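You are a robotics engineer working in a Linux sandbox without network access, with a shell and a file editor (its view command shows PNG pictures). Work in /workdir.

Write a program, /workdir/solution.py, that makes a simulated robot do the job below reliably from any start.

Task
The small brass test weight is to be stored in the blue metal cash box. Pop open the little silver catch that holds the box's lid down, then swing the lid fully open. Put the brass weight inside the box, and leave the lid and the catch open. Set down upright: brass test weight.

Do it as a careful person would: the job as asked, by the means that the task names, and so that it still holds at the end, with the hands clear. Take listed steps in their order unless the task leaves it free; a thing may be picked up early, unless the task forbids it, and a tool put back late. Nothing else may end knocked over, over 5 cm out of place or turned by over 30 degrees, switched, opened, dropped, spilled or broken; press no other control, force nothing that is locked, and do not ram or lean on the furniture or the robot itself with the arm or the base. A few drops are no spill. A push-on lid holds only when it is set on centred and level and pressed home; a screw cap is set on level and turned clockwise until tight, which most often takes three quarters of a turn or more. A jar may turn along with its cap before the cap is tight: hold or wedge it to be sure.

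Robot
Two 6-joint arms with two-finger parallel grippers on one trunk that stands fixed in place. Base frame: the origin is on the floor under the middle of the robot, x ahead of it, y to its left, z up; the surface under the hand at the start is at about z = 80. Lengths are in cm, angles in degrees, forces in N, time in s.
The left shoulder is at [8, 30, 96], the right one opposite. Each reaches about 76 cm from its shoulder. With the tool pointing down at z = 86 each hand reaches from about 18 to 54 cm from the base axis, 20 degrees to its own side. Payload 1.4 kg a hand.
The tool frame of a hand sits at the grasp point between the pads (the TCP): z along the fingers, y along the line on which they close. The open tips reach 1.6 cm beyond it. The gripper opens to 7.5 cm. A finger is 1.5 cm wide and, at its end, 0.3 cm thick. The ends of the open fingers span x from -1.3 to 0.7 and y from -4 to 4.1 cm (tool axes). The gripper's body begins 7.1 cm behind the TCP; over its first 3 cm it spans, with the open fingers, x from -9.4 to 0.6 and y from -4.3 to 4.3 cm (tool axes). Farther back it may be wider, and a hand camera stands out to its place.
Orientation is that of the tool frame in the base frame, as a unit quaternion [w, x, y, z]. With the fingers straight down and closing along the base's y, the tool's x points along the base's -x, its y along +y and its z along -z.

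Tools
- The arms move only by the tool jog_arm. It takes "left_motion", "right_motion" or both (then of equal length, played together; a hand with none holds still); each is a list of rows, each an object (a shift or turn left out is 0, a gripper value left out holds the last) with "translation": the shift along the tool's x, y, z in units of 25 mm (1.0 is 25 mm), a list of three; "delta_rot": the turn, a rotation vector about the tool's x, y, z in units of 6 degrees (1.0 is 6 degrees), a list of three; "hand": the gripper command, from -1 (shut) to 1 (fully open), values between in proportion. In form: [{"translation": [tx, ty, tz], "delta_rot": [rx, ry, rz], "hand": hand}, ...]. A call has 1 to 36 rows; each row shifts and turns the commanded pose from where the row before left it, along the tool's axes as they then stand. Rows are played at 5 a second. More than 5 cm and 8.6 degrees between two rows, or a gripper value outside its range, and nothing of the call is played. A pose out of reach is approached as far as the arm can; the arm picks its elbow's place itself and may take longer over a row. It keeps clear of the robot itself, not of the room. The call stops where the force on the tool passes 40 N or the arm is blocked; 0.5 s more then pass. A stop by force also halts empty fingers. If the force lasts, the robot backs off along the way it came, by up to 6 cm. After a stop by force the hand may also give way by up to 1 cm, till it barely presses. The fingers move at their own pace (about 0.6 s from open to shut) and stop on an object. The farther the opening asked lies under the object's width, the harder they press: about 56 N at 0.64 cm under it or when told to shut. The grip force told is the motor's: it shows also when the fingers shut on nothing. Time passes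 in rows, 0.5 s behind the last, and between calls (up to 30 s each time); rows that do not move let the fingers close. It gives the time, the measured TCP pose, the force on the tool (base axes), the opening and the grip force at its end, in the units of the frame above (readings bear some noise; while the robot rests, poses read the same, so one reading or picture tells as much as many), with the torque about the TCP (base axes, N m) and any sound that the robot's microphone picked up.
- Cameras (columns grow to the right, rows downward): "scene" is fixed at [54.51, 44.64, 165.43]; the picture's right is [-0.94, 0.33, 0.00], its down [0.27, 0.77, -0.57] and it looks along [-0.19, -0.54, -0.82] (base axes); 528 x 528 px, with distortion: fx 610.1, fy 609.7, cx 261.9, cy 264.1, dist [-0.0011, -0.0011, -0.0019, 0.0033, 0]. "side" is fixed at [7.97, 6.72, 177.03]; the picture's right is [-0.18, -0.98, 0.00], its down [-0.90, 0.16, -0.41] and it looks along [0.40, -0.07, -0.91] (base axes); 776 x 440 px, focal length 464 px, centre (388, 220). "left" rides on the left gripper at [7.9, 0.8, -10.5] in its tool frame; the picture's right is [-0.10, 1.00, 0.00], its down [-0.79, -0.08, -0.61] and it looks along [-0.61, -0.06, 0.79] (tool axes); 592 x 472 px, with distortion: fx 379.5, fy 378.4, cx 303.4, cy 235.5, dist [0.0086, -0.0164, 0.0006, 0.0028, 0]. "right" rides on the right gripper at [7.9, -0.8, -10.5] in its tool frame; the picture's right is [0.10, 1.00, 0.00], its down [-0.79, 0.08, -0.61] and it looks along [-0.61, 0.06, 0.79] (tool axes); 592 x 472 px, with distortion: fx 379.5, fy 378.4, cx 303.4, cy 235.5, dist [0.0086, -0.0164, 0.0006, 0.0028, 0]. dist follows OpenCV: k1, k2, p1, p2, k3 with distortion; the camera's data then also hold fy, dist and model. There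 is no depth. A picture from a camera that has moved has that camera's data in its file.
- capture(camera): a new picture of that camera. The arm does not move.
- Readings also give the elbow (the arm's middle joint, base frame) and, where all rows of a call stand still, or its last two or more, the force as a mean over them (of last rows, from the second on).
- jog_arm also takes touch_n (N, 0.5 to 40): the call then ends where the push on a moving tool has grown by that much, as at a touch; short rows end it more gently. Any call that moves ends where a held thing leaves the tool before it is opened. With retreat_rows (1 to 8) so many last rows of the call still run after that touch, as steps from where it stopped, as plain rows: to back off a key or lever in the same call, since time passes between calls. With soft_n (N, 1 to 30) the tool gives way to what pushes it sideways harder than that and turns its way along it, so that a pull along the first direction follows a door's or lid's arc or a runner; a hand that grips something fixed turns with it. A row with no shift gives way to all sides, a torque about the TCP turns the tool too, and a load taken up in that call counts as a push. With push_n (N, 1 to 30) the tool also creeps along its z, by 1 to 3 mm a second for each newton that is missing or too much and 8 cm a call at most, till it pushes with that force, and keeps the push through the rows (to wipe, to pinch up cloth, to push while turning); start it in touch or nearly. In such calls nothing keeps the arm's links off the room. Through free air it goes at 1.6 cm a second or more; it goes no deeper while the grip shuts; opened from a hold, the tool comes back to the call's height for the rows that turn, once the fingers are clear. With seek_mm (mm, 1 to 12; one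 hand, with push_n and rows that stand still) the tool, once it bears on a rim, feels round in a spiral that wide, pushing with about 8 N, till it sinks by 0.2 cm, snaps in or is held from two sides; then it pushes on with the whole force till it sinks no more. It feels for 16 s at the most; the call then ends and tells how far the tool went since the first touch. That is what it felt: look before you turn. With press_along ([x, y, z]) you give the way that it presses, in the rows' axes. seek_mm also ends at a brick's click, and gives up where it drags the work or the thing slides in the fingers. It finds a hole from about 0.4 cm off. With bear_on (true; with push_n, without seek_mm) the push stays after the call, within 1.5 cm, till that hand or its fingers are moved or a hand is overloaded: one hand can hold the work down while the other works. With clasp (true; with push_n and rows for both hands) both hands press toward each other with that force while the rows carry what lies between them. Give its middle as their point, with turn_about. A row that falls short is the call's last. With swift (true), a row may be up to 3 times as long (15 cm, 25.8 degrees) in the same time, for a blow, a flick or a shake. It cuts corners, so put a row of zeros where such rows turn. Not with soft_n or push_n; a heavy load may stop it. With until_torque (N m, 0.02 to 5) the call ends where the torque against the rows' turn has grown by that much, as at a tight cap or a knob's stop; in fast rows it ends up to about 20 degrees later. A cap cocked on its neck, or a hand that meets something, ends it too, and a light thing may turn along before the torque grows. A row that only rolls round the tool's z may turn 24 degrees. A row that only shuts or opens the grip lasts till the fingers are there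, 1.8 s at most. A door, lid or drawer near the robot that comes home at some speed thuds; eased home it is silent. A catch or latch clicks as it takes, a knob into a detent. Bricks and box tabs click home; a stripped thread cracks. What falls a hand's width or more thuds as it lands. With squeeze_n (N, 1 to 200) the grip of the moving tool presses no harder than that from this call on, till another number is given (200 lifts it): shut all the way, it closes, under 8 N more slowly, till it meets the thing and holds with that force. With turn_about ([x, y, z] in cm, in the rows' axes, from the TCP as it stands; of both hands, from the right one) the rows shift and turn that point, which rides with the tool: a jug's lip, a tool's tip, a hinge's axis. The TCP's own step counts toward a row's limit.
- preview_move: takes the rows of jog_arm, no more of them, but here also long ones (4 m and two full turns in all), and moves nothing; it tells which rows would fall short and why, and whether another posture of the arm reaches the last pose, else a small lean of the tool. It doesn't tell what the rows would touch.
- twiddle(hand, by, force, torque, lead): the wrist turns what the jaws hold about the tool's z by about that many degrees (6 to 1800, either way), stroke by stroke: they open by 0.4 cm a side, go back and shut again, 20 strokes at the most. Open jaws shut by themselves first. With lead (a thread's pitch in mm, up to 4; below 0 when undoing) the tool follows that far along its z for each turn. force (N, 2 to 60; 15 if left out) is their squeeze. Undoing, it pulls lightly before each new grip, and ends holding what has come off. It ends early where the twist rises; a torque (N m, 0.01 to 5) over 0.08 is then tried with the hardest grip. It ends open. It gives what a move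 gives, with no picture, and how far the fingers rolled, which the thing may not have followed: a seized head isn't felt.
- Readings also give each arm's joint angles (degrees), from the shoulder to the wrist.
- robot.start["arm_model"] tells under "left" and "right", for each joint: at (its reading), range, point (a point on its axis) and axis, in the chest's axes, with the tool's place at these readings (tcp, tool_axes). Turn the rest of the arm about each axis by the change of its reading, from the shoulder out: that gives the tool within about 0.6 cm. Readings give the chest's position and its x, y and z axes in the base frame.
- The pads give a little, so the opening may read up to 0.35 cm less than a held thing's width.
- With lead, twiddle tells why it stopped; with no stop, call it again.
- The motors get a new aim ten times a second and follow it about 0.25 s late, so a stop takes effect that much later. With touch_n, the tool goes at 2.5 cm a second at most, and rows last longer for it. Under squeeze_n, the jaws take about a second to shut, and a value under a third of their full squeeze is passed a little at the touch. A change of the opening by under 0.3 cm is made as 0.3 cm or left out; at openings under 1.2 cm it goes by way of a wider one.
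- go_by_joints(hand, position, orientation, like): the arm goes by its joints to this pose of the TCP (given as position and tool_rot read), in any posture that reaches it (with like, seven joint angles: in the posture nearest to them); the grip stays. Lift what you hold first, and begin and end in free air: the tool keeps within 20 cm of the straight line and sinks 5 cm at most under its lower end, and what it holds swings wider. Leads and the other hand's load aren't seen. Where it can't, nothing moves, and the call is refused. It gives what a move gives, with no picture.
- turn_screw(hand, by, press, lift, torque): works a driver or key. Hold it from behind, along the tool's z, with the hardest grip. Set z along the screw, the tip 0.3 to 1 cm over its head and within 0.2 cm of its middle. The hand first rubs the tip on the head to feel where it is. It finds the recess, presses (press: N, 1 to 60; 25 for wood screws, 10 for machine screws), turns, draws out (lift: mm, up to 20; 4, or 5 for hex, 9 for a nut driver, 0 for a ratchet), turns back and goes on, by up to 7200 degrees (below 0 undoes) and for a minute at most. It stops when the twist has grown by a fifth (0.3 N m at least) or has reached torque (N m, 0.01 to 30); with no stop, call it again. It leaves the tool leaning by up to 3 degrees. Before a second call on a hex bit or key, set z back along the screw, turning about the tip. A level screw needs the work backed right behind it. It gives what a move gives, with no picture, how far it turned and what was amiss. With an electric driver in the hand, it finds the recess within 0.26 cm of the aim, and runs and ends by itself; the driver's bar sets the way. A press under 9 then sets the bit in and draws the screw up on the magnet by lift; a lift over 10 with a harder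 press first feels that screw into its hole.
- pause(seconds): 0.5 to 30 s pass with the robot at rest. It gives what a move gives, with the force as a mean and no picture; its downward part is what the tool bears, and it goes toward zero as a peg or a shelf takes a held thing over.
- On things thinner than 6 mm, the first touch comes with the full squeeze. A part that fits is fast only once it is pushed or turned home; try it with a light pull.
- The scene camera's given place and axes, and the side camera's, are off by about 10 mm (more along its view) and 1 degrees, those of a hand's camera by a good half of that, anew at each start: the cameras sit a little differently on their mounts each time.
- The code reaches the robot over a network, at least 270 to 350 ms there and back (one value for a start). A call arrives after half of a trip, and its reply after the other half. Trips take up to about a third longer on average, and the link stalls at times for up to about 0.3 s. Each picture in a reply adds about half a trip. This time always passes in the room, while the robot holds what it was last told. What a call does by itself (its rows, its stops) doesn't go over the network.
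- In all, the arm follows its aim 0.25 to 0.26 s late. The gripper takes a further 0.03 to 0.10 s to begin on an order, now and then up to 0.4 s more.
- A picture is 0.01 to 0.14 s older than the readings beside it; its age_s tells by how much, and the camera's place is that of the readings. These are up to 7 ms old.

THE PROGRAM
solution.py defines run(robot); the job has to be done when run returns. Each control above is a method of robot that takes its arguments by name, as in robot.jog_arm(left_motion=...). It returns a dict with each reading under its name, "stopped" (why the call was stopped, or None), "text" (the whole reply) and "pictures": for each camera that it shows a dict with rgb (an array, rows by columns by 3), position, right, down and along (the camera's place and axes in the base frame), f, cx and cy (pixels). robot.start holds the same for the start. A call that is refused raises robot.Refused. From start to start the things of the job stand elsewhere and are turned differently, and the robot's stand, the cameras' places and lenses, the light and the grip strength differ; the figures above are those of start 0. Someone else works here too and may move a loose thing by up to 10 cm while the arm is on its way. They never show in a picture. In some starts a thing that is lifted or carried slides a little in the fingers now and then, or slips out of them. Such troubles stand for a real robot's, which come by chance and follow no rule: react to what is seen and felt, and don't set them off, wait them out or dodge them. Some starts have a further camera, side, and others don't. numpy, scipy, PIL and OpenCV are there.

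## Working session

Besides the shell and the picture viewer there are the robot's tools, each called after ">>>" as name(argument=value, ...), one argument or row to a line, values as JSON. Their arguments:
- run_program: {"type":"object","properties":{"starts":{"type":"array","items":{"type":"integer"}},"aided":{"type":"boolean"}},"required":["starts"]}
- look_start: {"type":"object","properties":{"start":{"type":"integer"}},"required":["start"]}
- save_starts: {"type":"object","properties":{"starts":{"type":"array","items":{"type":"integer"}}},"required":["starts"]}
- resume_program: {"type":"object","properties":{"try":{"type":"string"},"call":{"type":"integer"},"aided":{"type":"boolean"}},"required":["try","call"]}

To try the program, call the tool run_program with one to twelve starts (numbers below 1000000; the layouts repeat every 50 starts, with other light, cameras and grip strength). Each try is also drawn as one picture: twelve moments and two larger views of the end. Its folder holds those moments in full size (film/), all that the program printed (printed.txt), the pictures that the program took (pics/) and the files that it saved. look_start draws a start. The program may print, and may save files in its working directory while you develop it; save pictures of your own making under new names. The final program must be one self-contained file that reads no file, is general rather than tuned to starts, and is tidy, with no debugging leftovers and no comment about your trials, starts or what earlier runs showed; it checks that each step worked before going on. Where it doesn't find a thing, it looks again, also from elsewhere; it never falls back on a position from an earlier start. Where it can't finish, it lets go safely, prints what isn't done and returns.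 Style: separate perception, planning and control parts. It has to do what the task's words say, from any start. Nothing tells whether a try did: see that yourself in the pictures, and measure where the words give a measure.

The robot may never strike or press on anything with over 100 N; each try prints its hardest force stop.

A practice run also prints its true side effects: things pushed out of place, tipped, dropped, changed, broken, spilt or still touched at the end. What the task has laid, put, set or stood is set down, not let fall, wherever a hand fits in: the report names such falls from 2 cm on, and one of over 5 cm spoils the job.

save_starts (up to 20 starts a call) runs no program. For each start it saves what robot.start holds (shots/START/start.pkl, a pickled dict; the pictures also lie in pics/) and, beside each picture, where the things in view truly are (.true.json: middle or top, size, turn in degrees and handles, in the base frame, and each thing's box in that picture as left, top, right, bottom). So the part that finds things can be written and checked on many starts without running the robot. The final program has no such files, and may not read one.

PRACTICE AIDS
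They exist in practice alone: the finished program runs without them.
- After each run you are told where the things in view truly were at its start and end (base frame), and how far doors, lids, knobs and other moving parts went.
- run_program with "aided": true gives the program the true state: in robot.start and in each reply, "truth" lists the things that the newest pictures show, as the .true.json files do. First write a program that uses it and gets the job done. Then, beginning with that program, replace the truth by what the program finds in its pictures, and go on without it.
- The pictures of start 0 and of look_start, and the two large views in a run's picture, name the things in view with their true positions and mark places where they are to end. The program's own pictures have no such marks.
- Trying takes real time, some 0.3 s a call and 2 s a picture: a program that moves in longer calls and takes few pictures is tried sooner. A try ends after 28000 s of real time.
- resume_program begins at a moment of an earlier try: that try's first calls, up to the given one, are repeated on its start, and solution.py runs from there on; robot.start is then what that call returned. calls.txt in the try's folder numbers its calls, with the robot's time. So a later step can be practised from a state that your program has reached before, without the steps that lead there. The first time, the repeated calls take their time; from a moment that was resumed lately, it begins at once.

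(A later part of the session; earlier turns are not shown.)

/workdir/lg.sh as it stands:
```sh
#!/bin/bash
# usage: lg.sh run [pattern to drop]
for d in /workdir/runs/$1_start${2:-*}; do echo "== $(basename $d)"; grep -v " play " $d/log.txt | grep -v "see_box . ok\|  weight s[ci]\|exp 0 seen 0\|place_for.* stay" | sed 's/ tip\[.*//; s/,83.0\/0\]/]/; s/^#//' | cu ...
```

>>> run_program(
  starts=[55,112,120,121,114,109,113,131],
  aided=true,
)

```text
start 55: the program ran to its end; ended at 348 s after 170 calls; force stops 0; side effects: none; picture: runs/028_start55/film.png
truly, at the start (base frame, cm): float box catch middle [64.3, 4.8, 85.5], turned to 0.0 degrees (shut 0.0, open 80.0); float box lid middle [61.1, -3.3, 87.9], turned to -0.0 degrees (shut 0.0, open 105.0); brass test weight middle [65.7, 11.3, 83.0], turned -88.0 degrees; float box middle [61.2, -3.6, 83.7], turned 161.0 degrees
truly, at the end (base frame, cm): float box catch middle [64.7, 4.2, 84.7], turned to 79.9 degrees (shut 0.0, open 80.0); float box lid middle [58.1, -13.8, 95.8], turned to 105.0 degrees (shut 0.0, open 105.0); brass test weight middle [56.0, -2.1, 83.3], turned -59.0 degrees; float box top [61.3, -4.2, 80.3], turned 162.0 degrees
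truly, parts that move: float box catch turns from 0 (shut) to 80 (open) degrees: 0 at the start, 0 to 80 on the way, 79.9 at the end; float box lid turns from 0 (shut) to 105 (open) degrees: -0 at the start, -0 to 105 on the way, 105 at the end; scale power switch turns from 9 (shut) to -9 (open) degrees: -9 at the start, -9 to -9 on the way, -9 at the end; print key slides from 0 (shut) to 4 (open) mm: -0 at the start, -0 to -0 on the way, -0 at the end; label roll lid turns from 0 (shut) to 105 (open) degrees: -0 at the start, -0 to -0 on the way, -0 at the end; lime key slides from 0 (shut) to 4 (open) mm: -0 at the start, -0 to -0 on the way, -0 at the end; dial scale needle turns from -45 (shut) to 390 (open) degrees: 0.2 at the start, 0.2 to 0.2 on the way, 0.2 at the end

start 112: the program ran to its end; ended at 1122 s after 408 calls; force stops 0; side effects: test weight tipped; test weight on the floor; picture: runs/028_start112/film.png
truly, at the start (base frame, cm): float box catch middle [63.5, -8.1, 85.5], turned to 0.0 degrees (shut 0.0, open 80.0); float box lid middle [54.9, -6.4, 87.9], turned to -0.0 degrees (shut 0.0, open 105.0); brass test weight middle [47.3, 18.2, 83.0], turned -50.0 degrees; float box middle [54.6, -6.6, 83.7], turned 82.0 degrees; print key middle [81.5, 38.0, 85.8], slid to -0.0 (shut 0.0, open 0.4); scale power switch middle [83.8, 30.8, 85.8], turned to -9.0 degrees (shut 9.0, open -9.0); onion key middle [81.5, 44.4, 85.8], slid to -0.0 (shut 0.0, open 0.4)
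truly, at the end (base frame, cm): float box catch middle [59.6, -10.7, 84.7], turned to 80.0 degrees (shut 0.0, open 80.0); float box lid middle [42.7, -1.5, 95.8], turned to 105.0 degrees (shut 0.0, open 105.0); brass test weight middle [42.9, 4.1, 1.9], turned 103.0 degrees; float box top [51.8, -6.2, 80.3], turned 64.0 degrees
truly, parts that move: float box catch turns from 0 (shut) to 80 (open) degrees: 0 at the start, 0 to 80 on the way, 80 at the end; float box lid turns from 0 (shut) to 105 (open) degrees: -0 at the start, -0 to 105 on the way, 105 at the end; print key slides from 0 (shut) to 4 (open) mm: -0 at the start, -0 to -0 on the way, -0 at the end; scale power switch turns from 9 (shut) to -9 (open) degrees: -9 at the start, -9 to -9 on the way, -9 at the end; onion key slides from 0 (shut) to 4 (open) mm: -0 at the start, -0 to -0 on the way, -0 at the end; label roll lid turns from 0 (shut) to 105 (open) degrees: -0 at the start, -0 to -0 on the way, -0 at the end; tare key slides from 0 (shut) to 4 (open) mm: -0 at the start, -0 to -0 on the way, -0 at the end; dial scale needle turns from -45 (shut) to 390 (open) degrees: 0.2 at the start, 0.2 to 0.2 on the way, 0.2 at the end

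start 120: the program ran to its end; ended at 493 s after 243 calls; force stops 0; side effects: cash box was pushed out of place; picture: runs/028_start120/film.png
truly, at the start (base frame, cm): float box catch middle [37.6, -0.1, 85.5], turned to 0.0 degrees (shut 0.0, open 80.0); float box lid middle [46.1, -2.2, 87.9], turned to -0.0 degrees (shut 0.0, open 105.0); brass test weight middle [46.6, 21.4, 83.0], turned 145.0 degrees; float box middle [46.4, -2.0, 83.7], turned -101.0 degrees; scale power switch middle [68.8, 35.8, 85.8], turned to -9.0 degrees (shut 9.0, open -9.0); print key middle [66.5, 43.0, 85.8], slid to -0.0 (shut 0.0, open 0.4); label printer middle [69.6, 27.1, 83.6], turned -90.0 degrees; onion key middle [66.5, 49.4, 85.8], slid to -0.0 (shut 0.0, open 0.4); tare key middle [70.9, 44.0, 85.8], slid to -0.0 (shut 0.0, open 0.4); label roll lid middle [74.5, 27.1, 87.6], turned to -0.0 degrees (shut 0.0, open 105.0); lime key middle [66.5, 54.0, 85.8], slid to -0.0 (shut 0.0, open 0.4); chilli key middle [70.9, 49.4, 85.8], slid to -0.0 (shut 0.0, open 0.4); avocado key middle [66.5, 58.6, 85.8], slid to -0.0 (shut 0.0, open 0.4); cucumber key middle [70.9, 54.0, 85.8], slid to -0.0 (shut 0.0, open 0.4); bruised tomato middle [75.5, 9.8, 83.0], turned -90.0 degrees; tomato key middle [70.9, 58.6, 85.8], slid to -0.0 (shut 0.0, open 0.4)
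truly, at the end (base frame, cm): float box catch middle [38.8, -15.2, 84.7], turned to 80.0 degrees (shut 0.0, open 80.0); float box lid middle [57.8, -12.6, 95.8], turned to 105.0 degrees (shut 0.0, open 105.0); brass test weight middle [44.8, -15.0, 83.3], turned -90.0 degrees; float box top [47.8, -14.2, 80.3], turned -80.0 degrees; float box middle [47.8, -14.2, 83.7], turned -80.0 degrees; print key middle [66.5, 43.0, 85.8], slid to -0.0 (shut 0.0, open 0.4); onion key middle [66.5, 49.4, 85.8], slid to -0.0 (shut 0.0, open 0.4); lime key middle [66.5, 54.0, 85.8], slid to -0.0 (shut 0.0, open 0.4); scale power switch middle [68.8, 35.8, 85.8], turned to -9.0 degrees (shut 9.0, open -9.0); avocado key middle [66.5, 58.6, 85.8], slid to -0.0 (shut 0.0, open 0.4)
truly, parts that move: float box catch turns from 0 (shut) to 80 (open) degrees: 0 at the start, 0 to 80 on the way, 80 at the end; float box lid turns from 0 (shut) to 105 (open) degrees: -0 at the start, -0 to 105 on the way, 105 at the end; scale power switch turns from 9 (shut) to -9 (open) degrees: -9 at the start, -9 to -9 on the way, -9 at the end; print key slides from 0 (shut) to 4 (open) mm: -0 at the start, -0 to -0 on the way, -0 at the end; onion key slides from 0 (shut) to 4 (open) mm: -0 at the start, -0 to -0 on the way, -0 at the end; tare key slides from 0 (shut) to 4 (open) mm: -0 at the start, -0 to -0 on the way, -0 at the end; label roll lid turns from 0 (shut) to 105 (open) degrees: -0 at the start, -0 to -0 on the way, -0 at the end; lime key slides from 0 (shut) to 4 (open) mm: -0 at the start, -0 to -0 on the way, -0 at the end

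start 121: the program ran to its end; ended at 352 s after 169 calls; force stops 0; side effects: none; picture: runs/028_start121/film.png
truly, at the start (base frame, cm): float box catch middle [60.6, -1.7, 85.5], turned to 0.0 degrees (shut 0.0, open 80.0); float box lid middle [56.1, -9.3, 87.9], turned to -0.0 degrees (shut 0.0, open 105.0); brass test weight middle [50.9, 16.6, 83.0], turned 163.0 degrees; float box middle [56.2, -9.6, 83.7], turned 152.0 degrees; label printer middle [74.6, 22.1, 83.6], turned -90.0 degrees; lime key middle [71.5, 49.0, 85.8], slid to -0.0 (shut 0.0, open 0.4); avocado key middle [71.5, 53.6, 85.8], slid to -0.0 (shut 0.0, open 0.4); label roll lid middle [79.5, 22.1, 87.6], turned to -0.0 degrees (shut 0.0, open 105.0)
truly, at the end (base frame, cm): float box catch middle [60.8, -2.2, 84.7], turned to 80.0 degrees (shut 0.0, open 80.0); float box lid middle [51.1, -18.8, 95.8], turned to 105.0 degrees (shut 0.0, open 105.0); brass test weight middle [51.0, -8.0, 83.3], turned 90.0 degrees; float box top [56.0, -9.9, 80.3], turned 152.0 degrees
truly, parts that move: float box catch turns from 0 (shut) to 80 (open) degrees: 0 at the start, 0 to 80 on the way, 80 at the end; float box lid turns from 0 (shut) to 105 (open) degrees: -0 at the start, -0 to 105 on the way, 105 at the end; lime key slides from 0 (shut) to 4 (open) mm: -0 at the start, -0 to -0 on the way, -0 at the end; avocado key slides from 0 (shut) to 4 (open) mm: -0 at the start, -0 to -0 on the way, -0 at the end; label roll lid turns from 0 (shut) to 105 (open) degrees: -0 at the start, -0 to -0 on the way, -0 at the end; print key slides from 0 (shut) to 4 (open) mm: -0 at the start, -0 to -0 on the way, -0 at the end; dial scale needle turns from -45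 (shut) to 390 (open) degrees: 0.2 at the start, 0.2 to 0.2 on the way, 0.2 at the end; scale power switch turns from 9 (shut) to -9 (open) degrees: -9 at the start, -9 to -9 on the way, -9 at the end

start 114: the program ran to its end; ended at 337 s after 156 calls; force stops 0; side effects: none; picture: runs/028_start114/film.png
truly, at the start (base frame, cm): float box catch middle [51.8, 0.8, 85.5], turned to 0.0 degrees (shut 0.0, open 80.0); float box lid middle [53.4, -7.8, 87.9], turned to -0.0 degrees (shut 0.0, open 105.0); brass test weight middle [41.9, 17.9, 83.0], turned 46.0 degrees; float box middle [53.7, -8.0, 83.7], turned -166.0 degrees; print key middle [71.5, 33.0, 85.8], slid to -0.0 (shut 0.0, open 0.4); scale power switch middle [73.8, 25.8, 85.8], turned to -9.0 degrees (shut 9.0, open -9.0); lime key middle [71.5, 44.0, 85.8], slid to -0.0 (shut 0.0, open 0.4); tare key middle [75.9, 34.0, 85.8], slid to -0.0 (shut 0.0, open 0.4); avocado key middle [71.5, 48.6, 85.8], slid to -0.0 (shut 0.0, open 0.4); label printer middle [74.6, 17.1, 83.6], turned -90.0 degrees; label roll lid middle [79.5, 17.1, 87.6], turned to -0.0 degrees (shut 0.0, open 105.0)
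truly, at the end (base frame, cm): float box catch middle [52.6, 0.7, 84.7], turned to 80.0 degrees (shut 0.0, open 80.0); float box lid middle [56.1, -18.2, 95.8], turned to 105.0 degrees (shut 0.0, open 105.0); brass test weight middle [51.2, -7.5, 83.3], turned 51.0 degrees; float box top [54.0, -8.2, 80.3], turned -167.0 degrees
truly, parts that move: float box catch turns from 0 (shut) to 80 (open) degrees: 0 at the start, 0 to 80 on the way, 80 at the end; float box lid turns from 0 (shut) to 105 (open) degrees: -0 at the start, -0 to 105 on the way, 105 at the end; print key slides from 0 (shut) to 4 (open) mm: -0 at the start, -0 to -0 on the way, -0 at the end; scale power switch turns from 9 (shut) to -9 (open) degrees: -9 at the start, -9 to -9 on the way, -9 at the end; lime key slides from 0 (shut) to 4 (open) mm: -0 at the start, -0 to -0 on the way, -0 at the end; tare key slides from 0 (shut) to 4 (open) mm: -0 at the start, -0 to -0 on the way, -0 at the end; avocado key slides from 0 (shut) to 4 (open) mm: -0 at the start, -0 to -0 on the way, -0 at the end; label roll lid turns from 0 (shut) to 105 (open) degrees: -0 at the start, -0 to -0 on the way, -0 at the end

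start 109: the program ran to its end; ended at 467 s after 192 calls; force stops 0; side effects: none; picture: runs/028_start109/film.png
truly, at the start (base frame, cm): float box catch middle [63.4, -11.5, 85.5], turned to 0.0 degrees (shut 0.0, open 80.0); float box lid middle [54.7, -12.5, 87.9], turned to -0.0 degrees (shut 0.0, open 105.0); brass test weight middle [39.3, 24.2, 83.0], turned 41.0 degrees; float box middle [54.5, -12.7, 83.7], turned 99.0 degrees; print key middle [71.5, 38.0, 85.8], slid to -0.0 (shut 0.0, open 0.4); scale power switch middle [73.8, 30.8, 85.8], turned to -9.0 degrees (shut 9.0, open -9.0); onion key middle [71.5, 44.4, 85.8], slid to -0.0 (shut 0.0, open 0.4); label printer middle [74.6, 22.1, 83.6], turned -90.0 degrees; lime key middle [71.5, 49.0, 85.8], slid to -0.0 (shut 0.0, open 0.4); tare key middle [75.9, 39.0, 85.8], slid to -0.0 (shut 0.0, open 0.4); chilli key middle [75.9, 44.4, 85.8], slid to -0.0 (shut 0.0, open 0.4); avocado key middle [71.5, 53.6, 85.8], slid to -0.0 (shut 0.0, open 0.4); label roll lid middle [79.5, 22.1, 87.6], turned to -0.0 degrees (shut 0.0, open 105.0); cucumber key middle [75.9, 49.0, 85.8], slid to -0.0 (shut 0.0, open 0.4); tomato key middle [75.9, 53.6, 85.8], slid to -0.0 (shut 0.0, open 0.4)
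truly, at the end (base frame, cm): float box catch middle [59.8, -10.7, 84.7], turned to 80.0 degrees (shut 0.0, open 80.0); float box lid middle [41.4, -16.2, 95.8], turned to 105.0 degrees (shut 0.0, open 105.0); brass test weight middle [49.1, -6.4, 83.3], turned 73.0 degrees; float box top [51.1, -13.0, 80.3], turned 109.0 degrees; float box middle [51.1, -13.0, 83.7], turned 109.0 degrees
truly, parts that move: float box catch turns from 0 (shut) to 80 (open) degrees: 0 at the start, 0 to 80 on the way, 80 at the end; float box lid turns from 0 (shut) to 105 (open) degrees: -0 at the start, -0 to 105 on the way, 105 at the end; print key slides from 0 (shut) to 4 (open) mm: -0 at the start, -0 to -0 on the way, -0 at the end; scale power switch turns from 9 (shut) to -9 (open) degrees: -9 at the start, -9 to -9 on the way, -9 at the end; onion key slides from 0 (shut) to 4 (open) mm: -0 at the start, -0 to -0 on the way, -0 at the end; lime key slides from 0 (shut) to 4 (open) mm: -0 at the start, -0 to -0 on the way, -0 at the end; tare key slides from 0 (shut) to 4 (open) mm: -0 at the start, -0 to -0 on the way, -0 at the end; chilli key slides from 0 (shut) to 4 (open) mm: -0 at the start, -0 to -0 on the way, -0 at the end

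start 113: the program ran to its end; ended at 868 s after 271 calls; force stops 0; side effects: test weight tipped; test weight was dropped, not set down; brass test weight was let fall 21 cm into its place; picture: runs/028_start113/film.png
truly, at the start (base frame, cm): float box catch middle [46.4, -4.8, 85.5], turned to 0.0 degrees (shut 0.0, open 80.0); float box lid middle [45.1, 3.9, 87.9], turned to -0.0 degrees (shut 0.0, open 105.0); brass test weight middle [49.5, 38.3, 83.0], turned -173.0 degrees; float box middle [44.9, 4.1, 83.7], turned 11.0 degrees; print key middle [71.5, 43.0, 85.8], slid to -0.0 (shut 0.0, open 0.4); scale power switch middle [73.8, 35.8, 85.8], turned to -9.0 degrees (shut 9.0, open -9.0); label printer middle [74.6, 27.1, 83.6], turned -90.0 degrees; onion key middle [71.5, 49.4, 85.8], slid to -0.0 (shut 0.0, open 0.4); tare key middle [75.9, 44.0, 85.8], slid to -0.0 (shut 0.0, open 0.4); lime key middle [71.5, 54.0, 85.8], slid to -0.0 (shut 0.0, open 0.4); label roll lid middle [79.5, 27.1, 87.6], turned to -0.0 degrees (shut 0.0, open 105.0); chilli key middle [75.9, 49.4, 85.8], slid to -0.0 (shut 0.0, open 0.4); cucumber key middle [75.9, 54.0, 85.8], slid to -0.0 (shut 0.0, open 0.4)
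truly, at the end (base frame, cm): float box catch middle [45.6, -4.4, 84.7], turned to 80.0 degrees (shut 0.0, open 80.0); float box lid middle [43.0, 14.6, 95.8], turned to 105.0 degrees (shut 0.0, open 105.0); brass test weight middle [39.3, 8.9, 82.2], turned 103.0 degrees; float box top [44.7, 4.6, 80.3], turned 10.0 degrees
truly, parts that move: float box catch turns from 0 (shut) to 80 (open) degrees: 0 at the start, 0 to 80 on the way, 80 at the end; float box lid turns from 0 (shut) to 105 (open) degrees: -0 at the start, -0 to 105 on the way, 105 at the end; print key slides from 0 (shut) to 4 (open) mm: -0 at the start, -0 to -0 on the way, -0 at the end; scale power switch turns from 9 (shut) to -9 (open) degrees: -9 at the start, -9 to -9 on the way, -9 at the end; onion key slides from 0 (shut) to 4 (open) mm: -0 at the start, -0 to -0 on the way, -0 at the end; tare key slides from 0 (shut) to 4 (open) mm: -0 at the start, -0 to -0 on the way, -0 at the end; lime key slides from 0 (shut) to 4 (open) mm: -0 at the start, -0 to -0 on the way, -0 at the end; label roll lid turns from 0 (shut) to 105 (open) degrees: -0 at the start, -0 to -0 on the way, -0 at the end

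start 131: the program ran to its end; ended at 761 s after 350 calls; force stops 0; side effects: none; picture: runs/028_start131/film.png
truly, at the start (base frame, cm): float box catch middle [61.8, -14.6, 85.5], turned to 0.0 degrees (shut 0.0, open 80.0); float box lid middle [53.7, -11.3, 87.9], turned to -0.0 degrees (shut 0.0, open 105.0); brass test weight middle [49.0, 27.1, 83.0], turned 51.0 degrees; float box middle [53.4, -11.4, 83.7], turned 71.0 degrees; print key middle [76.5, 33.0, 85.8], slid to -0.0 (shut 0.0, open 0.4); onion key middle [76.5, 39.4, 85.8], slid to -0.0 (shut 0.0, open 0.4); lime key middle [76.5, 44.0, 85.8], slid to -0.0 (shut 0.0, open 0.4); scale power switch middle [78.8, 25.8, 85.8], turned to -9.0 degrees (shut 9.0, open -9.0); avocado key middle [76.5, 48.6, 85.8], slid to -0.0 (shut 0.0, open 0.4); tare key middle [80.9, 34.0, 85.8], slid to -0.0 (shut 0.0, open 0.4); label printer middle [79.6, 17.1, 83.6], turned -90.0 degrees; chilli key middle [80.9, 39.4, 85.8], slid to -0.0 (shut 0.0, open 0.4); cucumber key middle [80.9, 44.0, 85.8], slid to -0.0 (shut 0.0, open 0.4)
truly, at the end (base frame, cm): float box catch middle [61.0, -14.5, 84.7], turned to 80.0 degrees (shut 0.0, open 80.0); float box lid middle [43.0, -7.8, 95.8], turned to 105.0 degrees (shut 0.0, open 105.0); brass test weight middle [54.3, -12.2, 83.3], turned -41.0 degrees; float box top [52.6, -11.1, 80.3], turned 72.0 degrees; float box middle [52.6, -11.1, 83.7], turned 72.0 degrees
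truly, parts that move: float box catch turns from 0 (shut) to 80 (open) degrees: 0 at the start, 0 to 80 on the way, 80 at the end; float box lid turns from 0 (shut) to 105 (open) degrees: -0 at the start, -0 to 105 on the way, 105 at the end; print key slides from 0 (shut) to 4 (open) mm: -0 at the start, -0 to -0 on the way, -0 at the end; onion key slides from 0 (shut) to 4 (open) mm: -0 at the start, -0 to -0 on the way, -0 at the end; lime key slides from 0 (shut) to 4 (open) mm: -0 at the start, -0 to -0 on the way, -0 at the end; scale power switch turns from 9 (shut) to -9 (open) degrees: -9 at the start, -9 to -9 on the way, -9 at the end; avocado key slides from 0 (shut) to 4 (open) mm: -0 at the start, -0 to -0 on the way, -0 at the end; tare key slides from 0 (shut) to 4 (open) mm: -0 at the start, -0 to -0 on the way, -0 at the end
```

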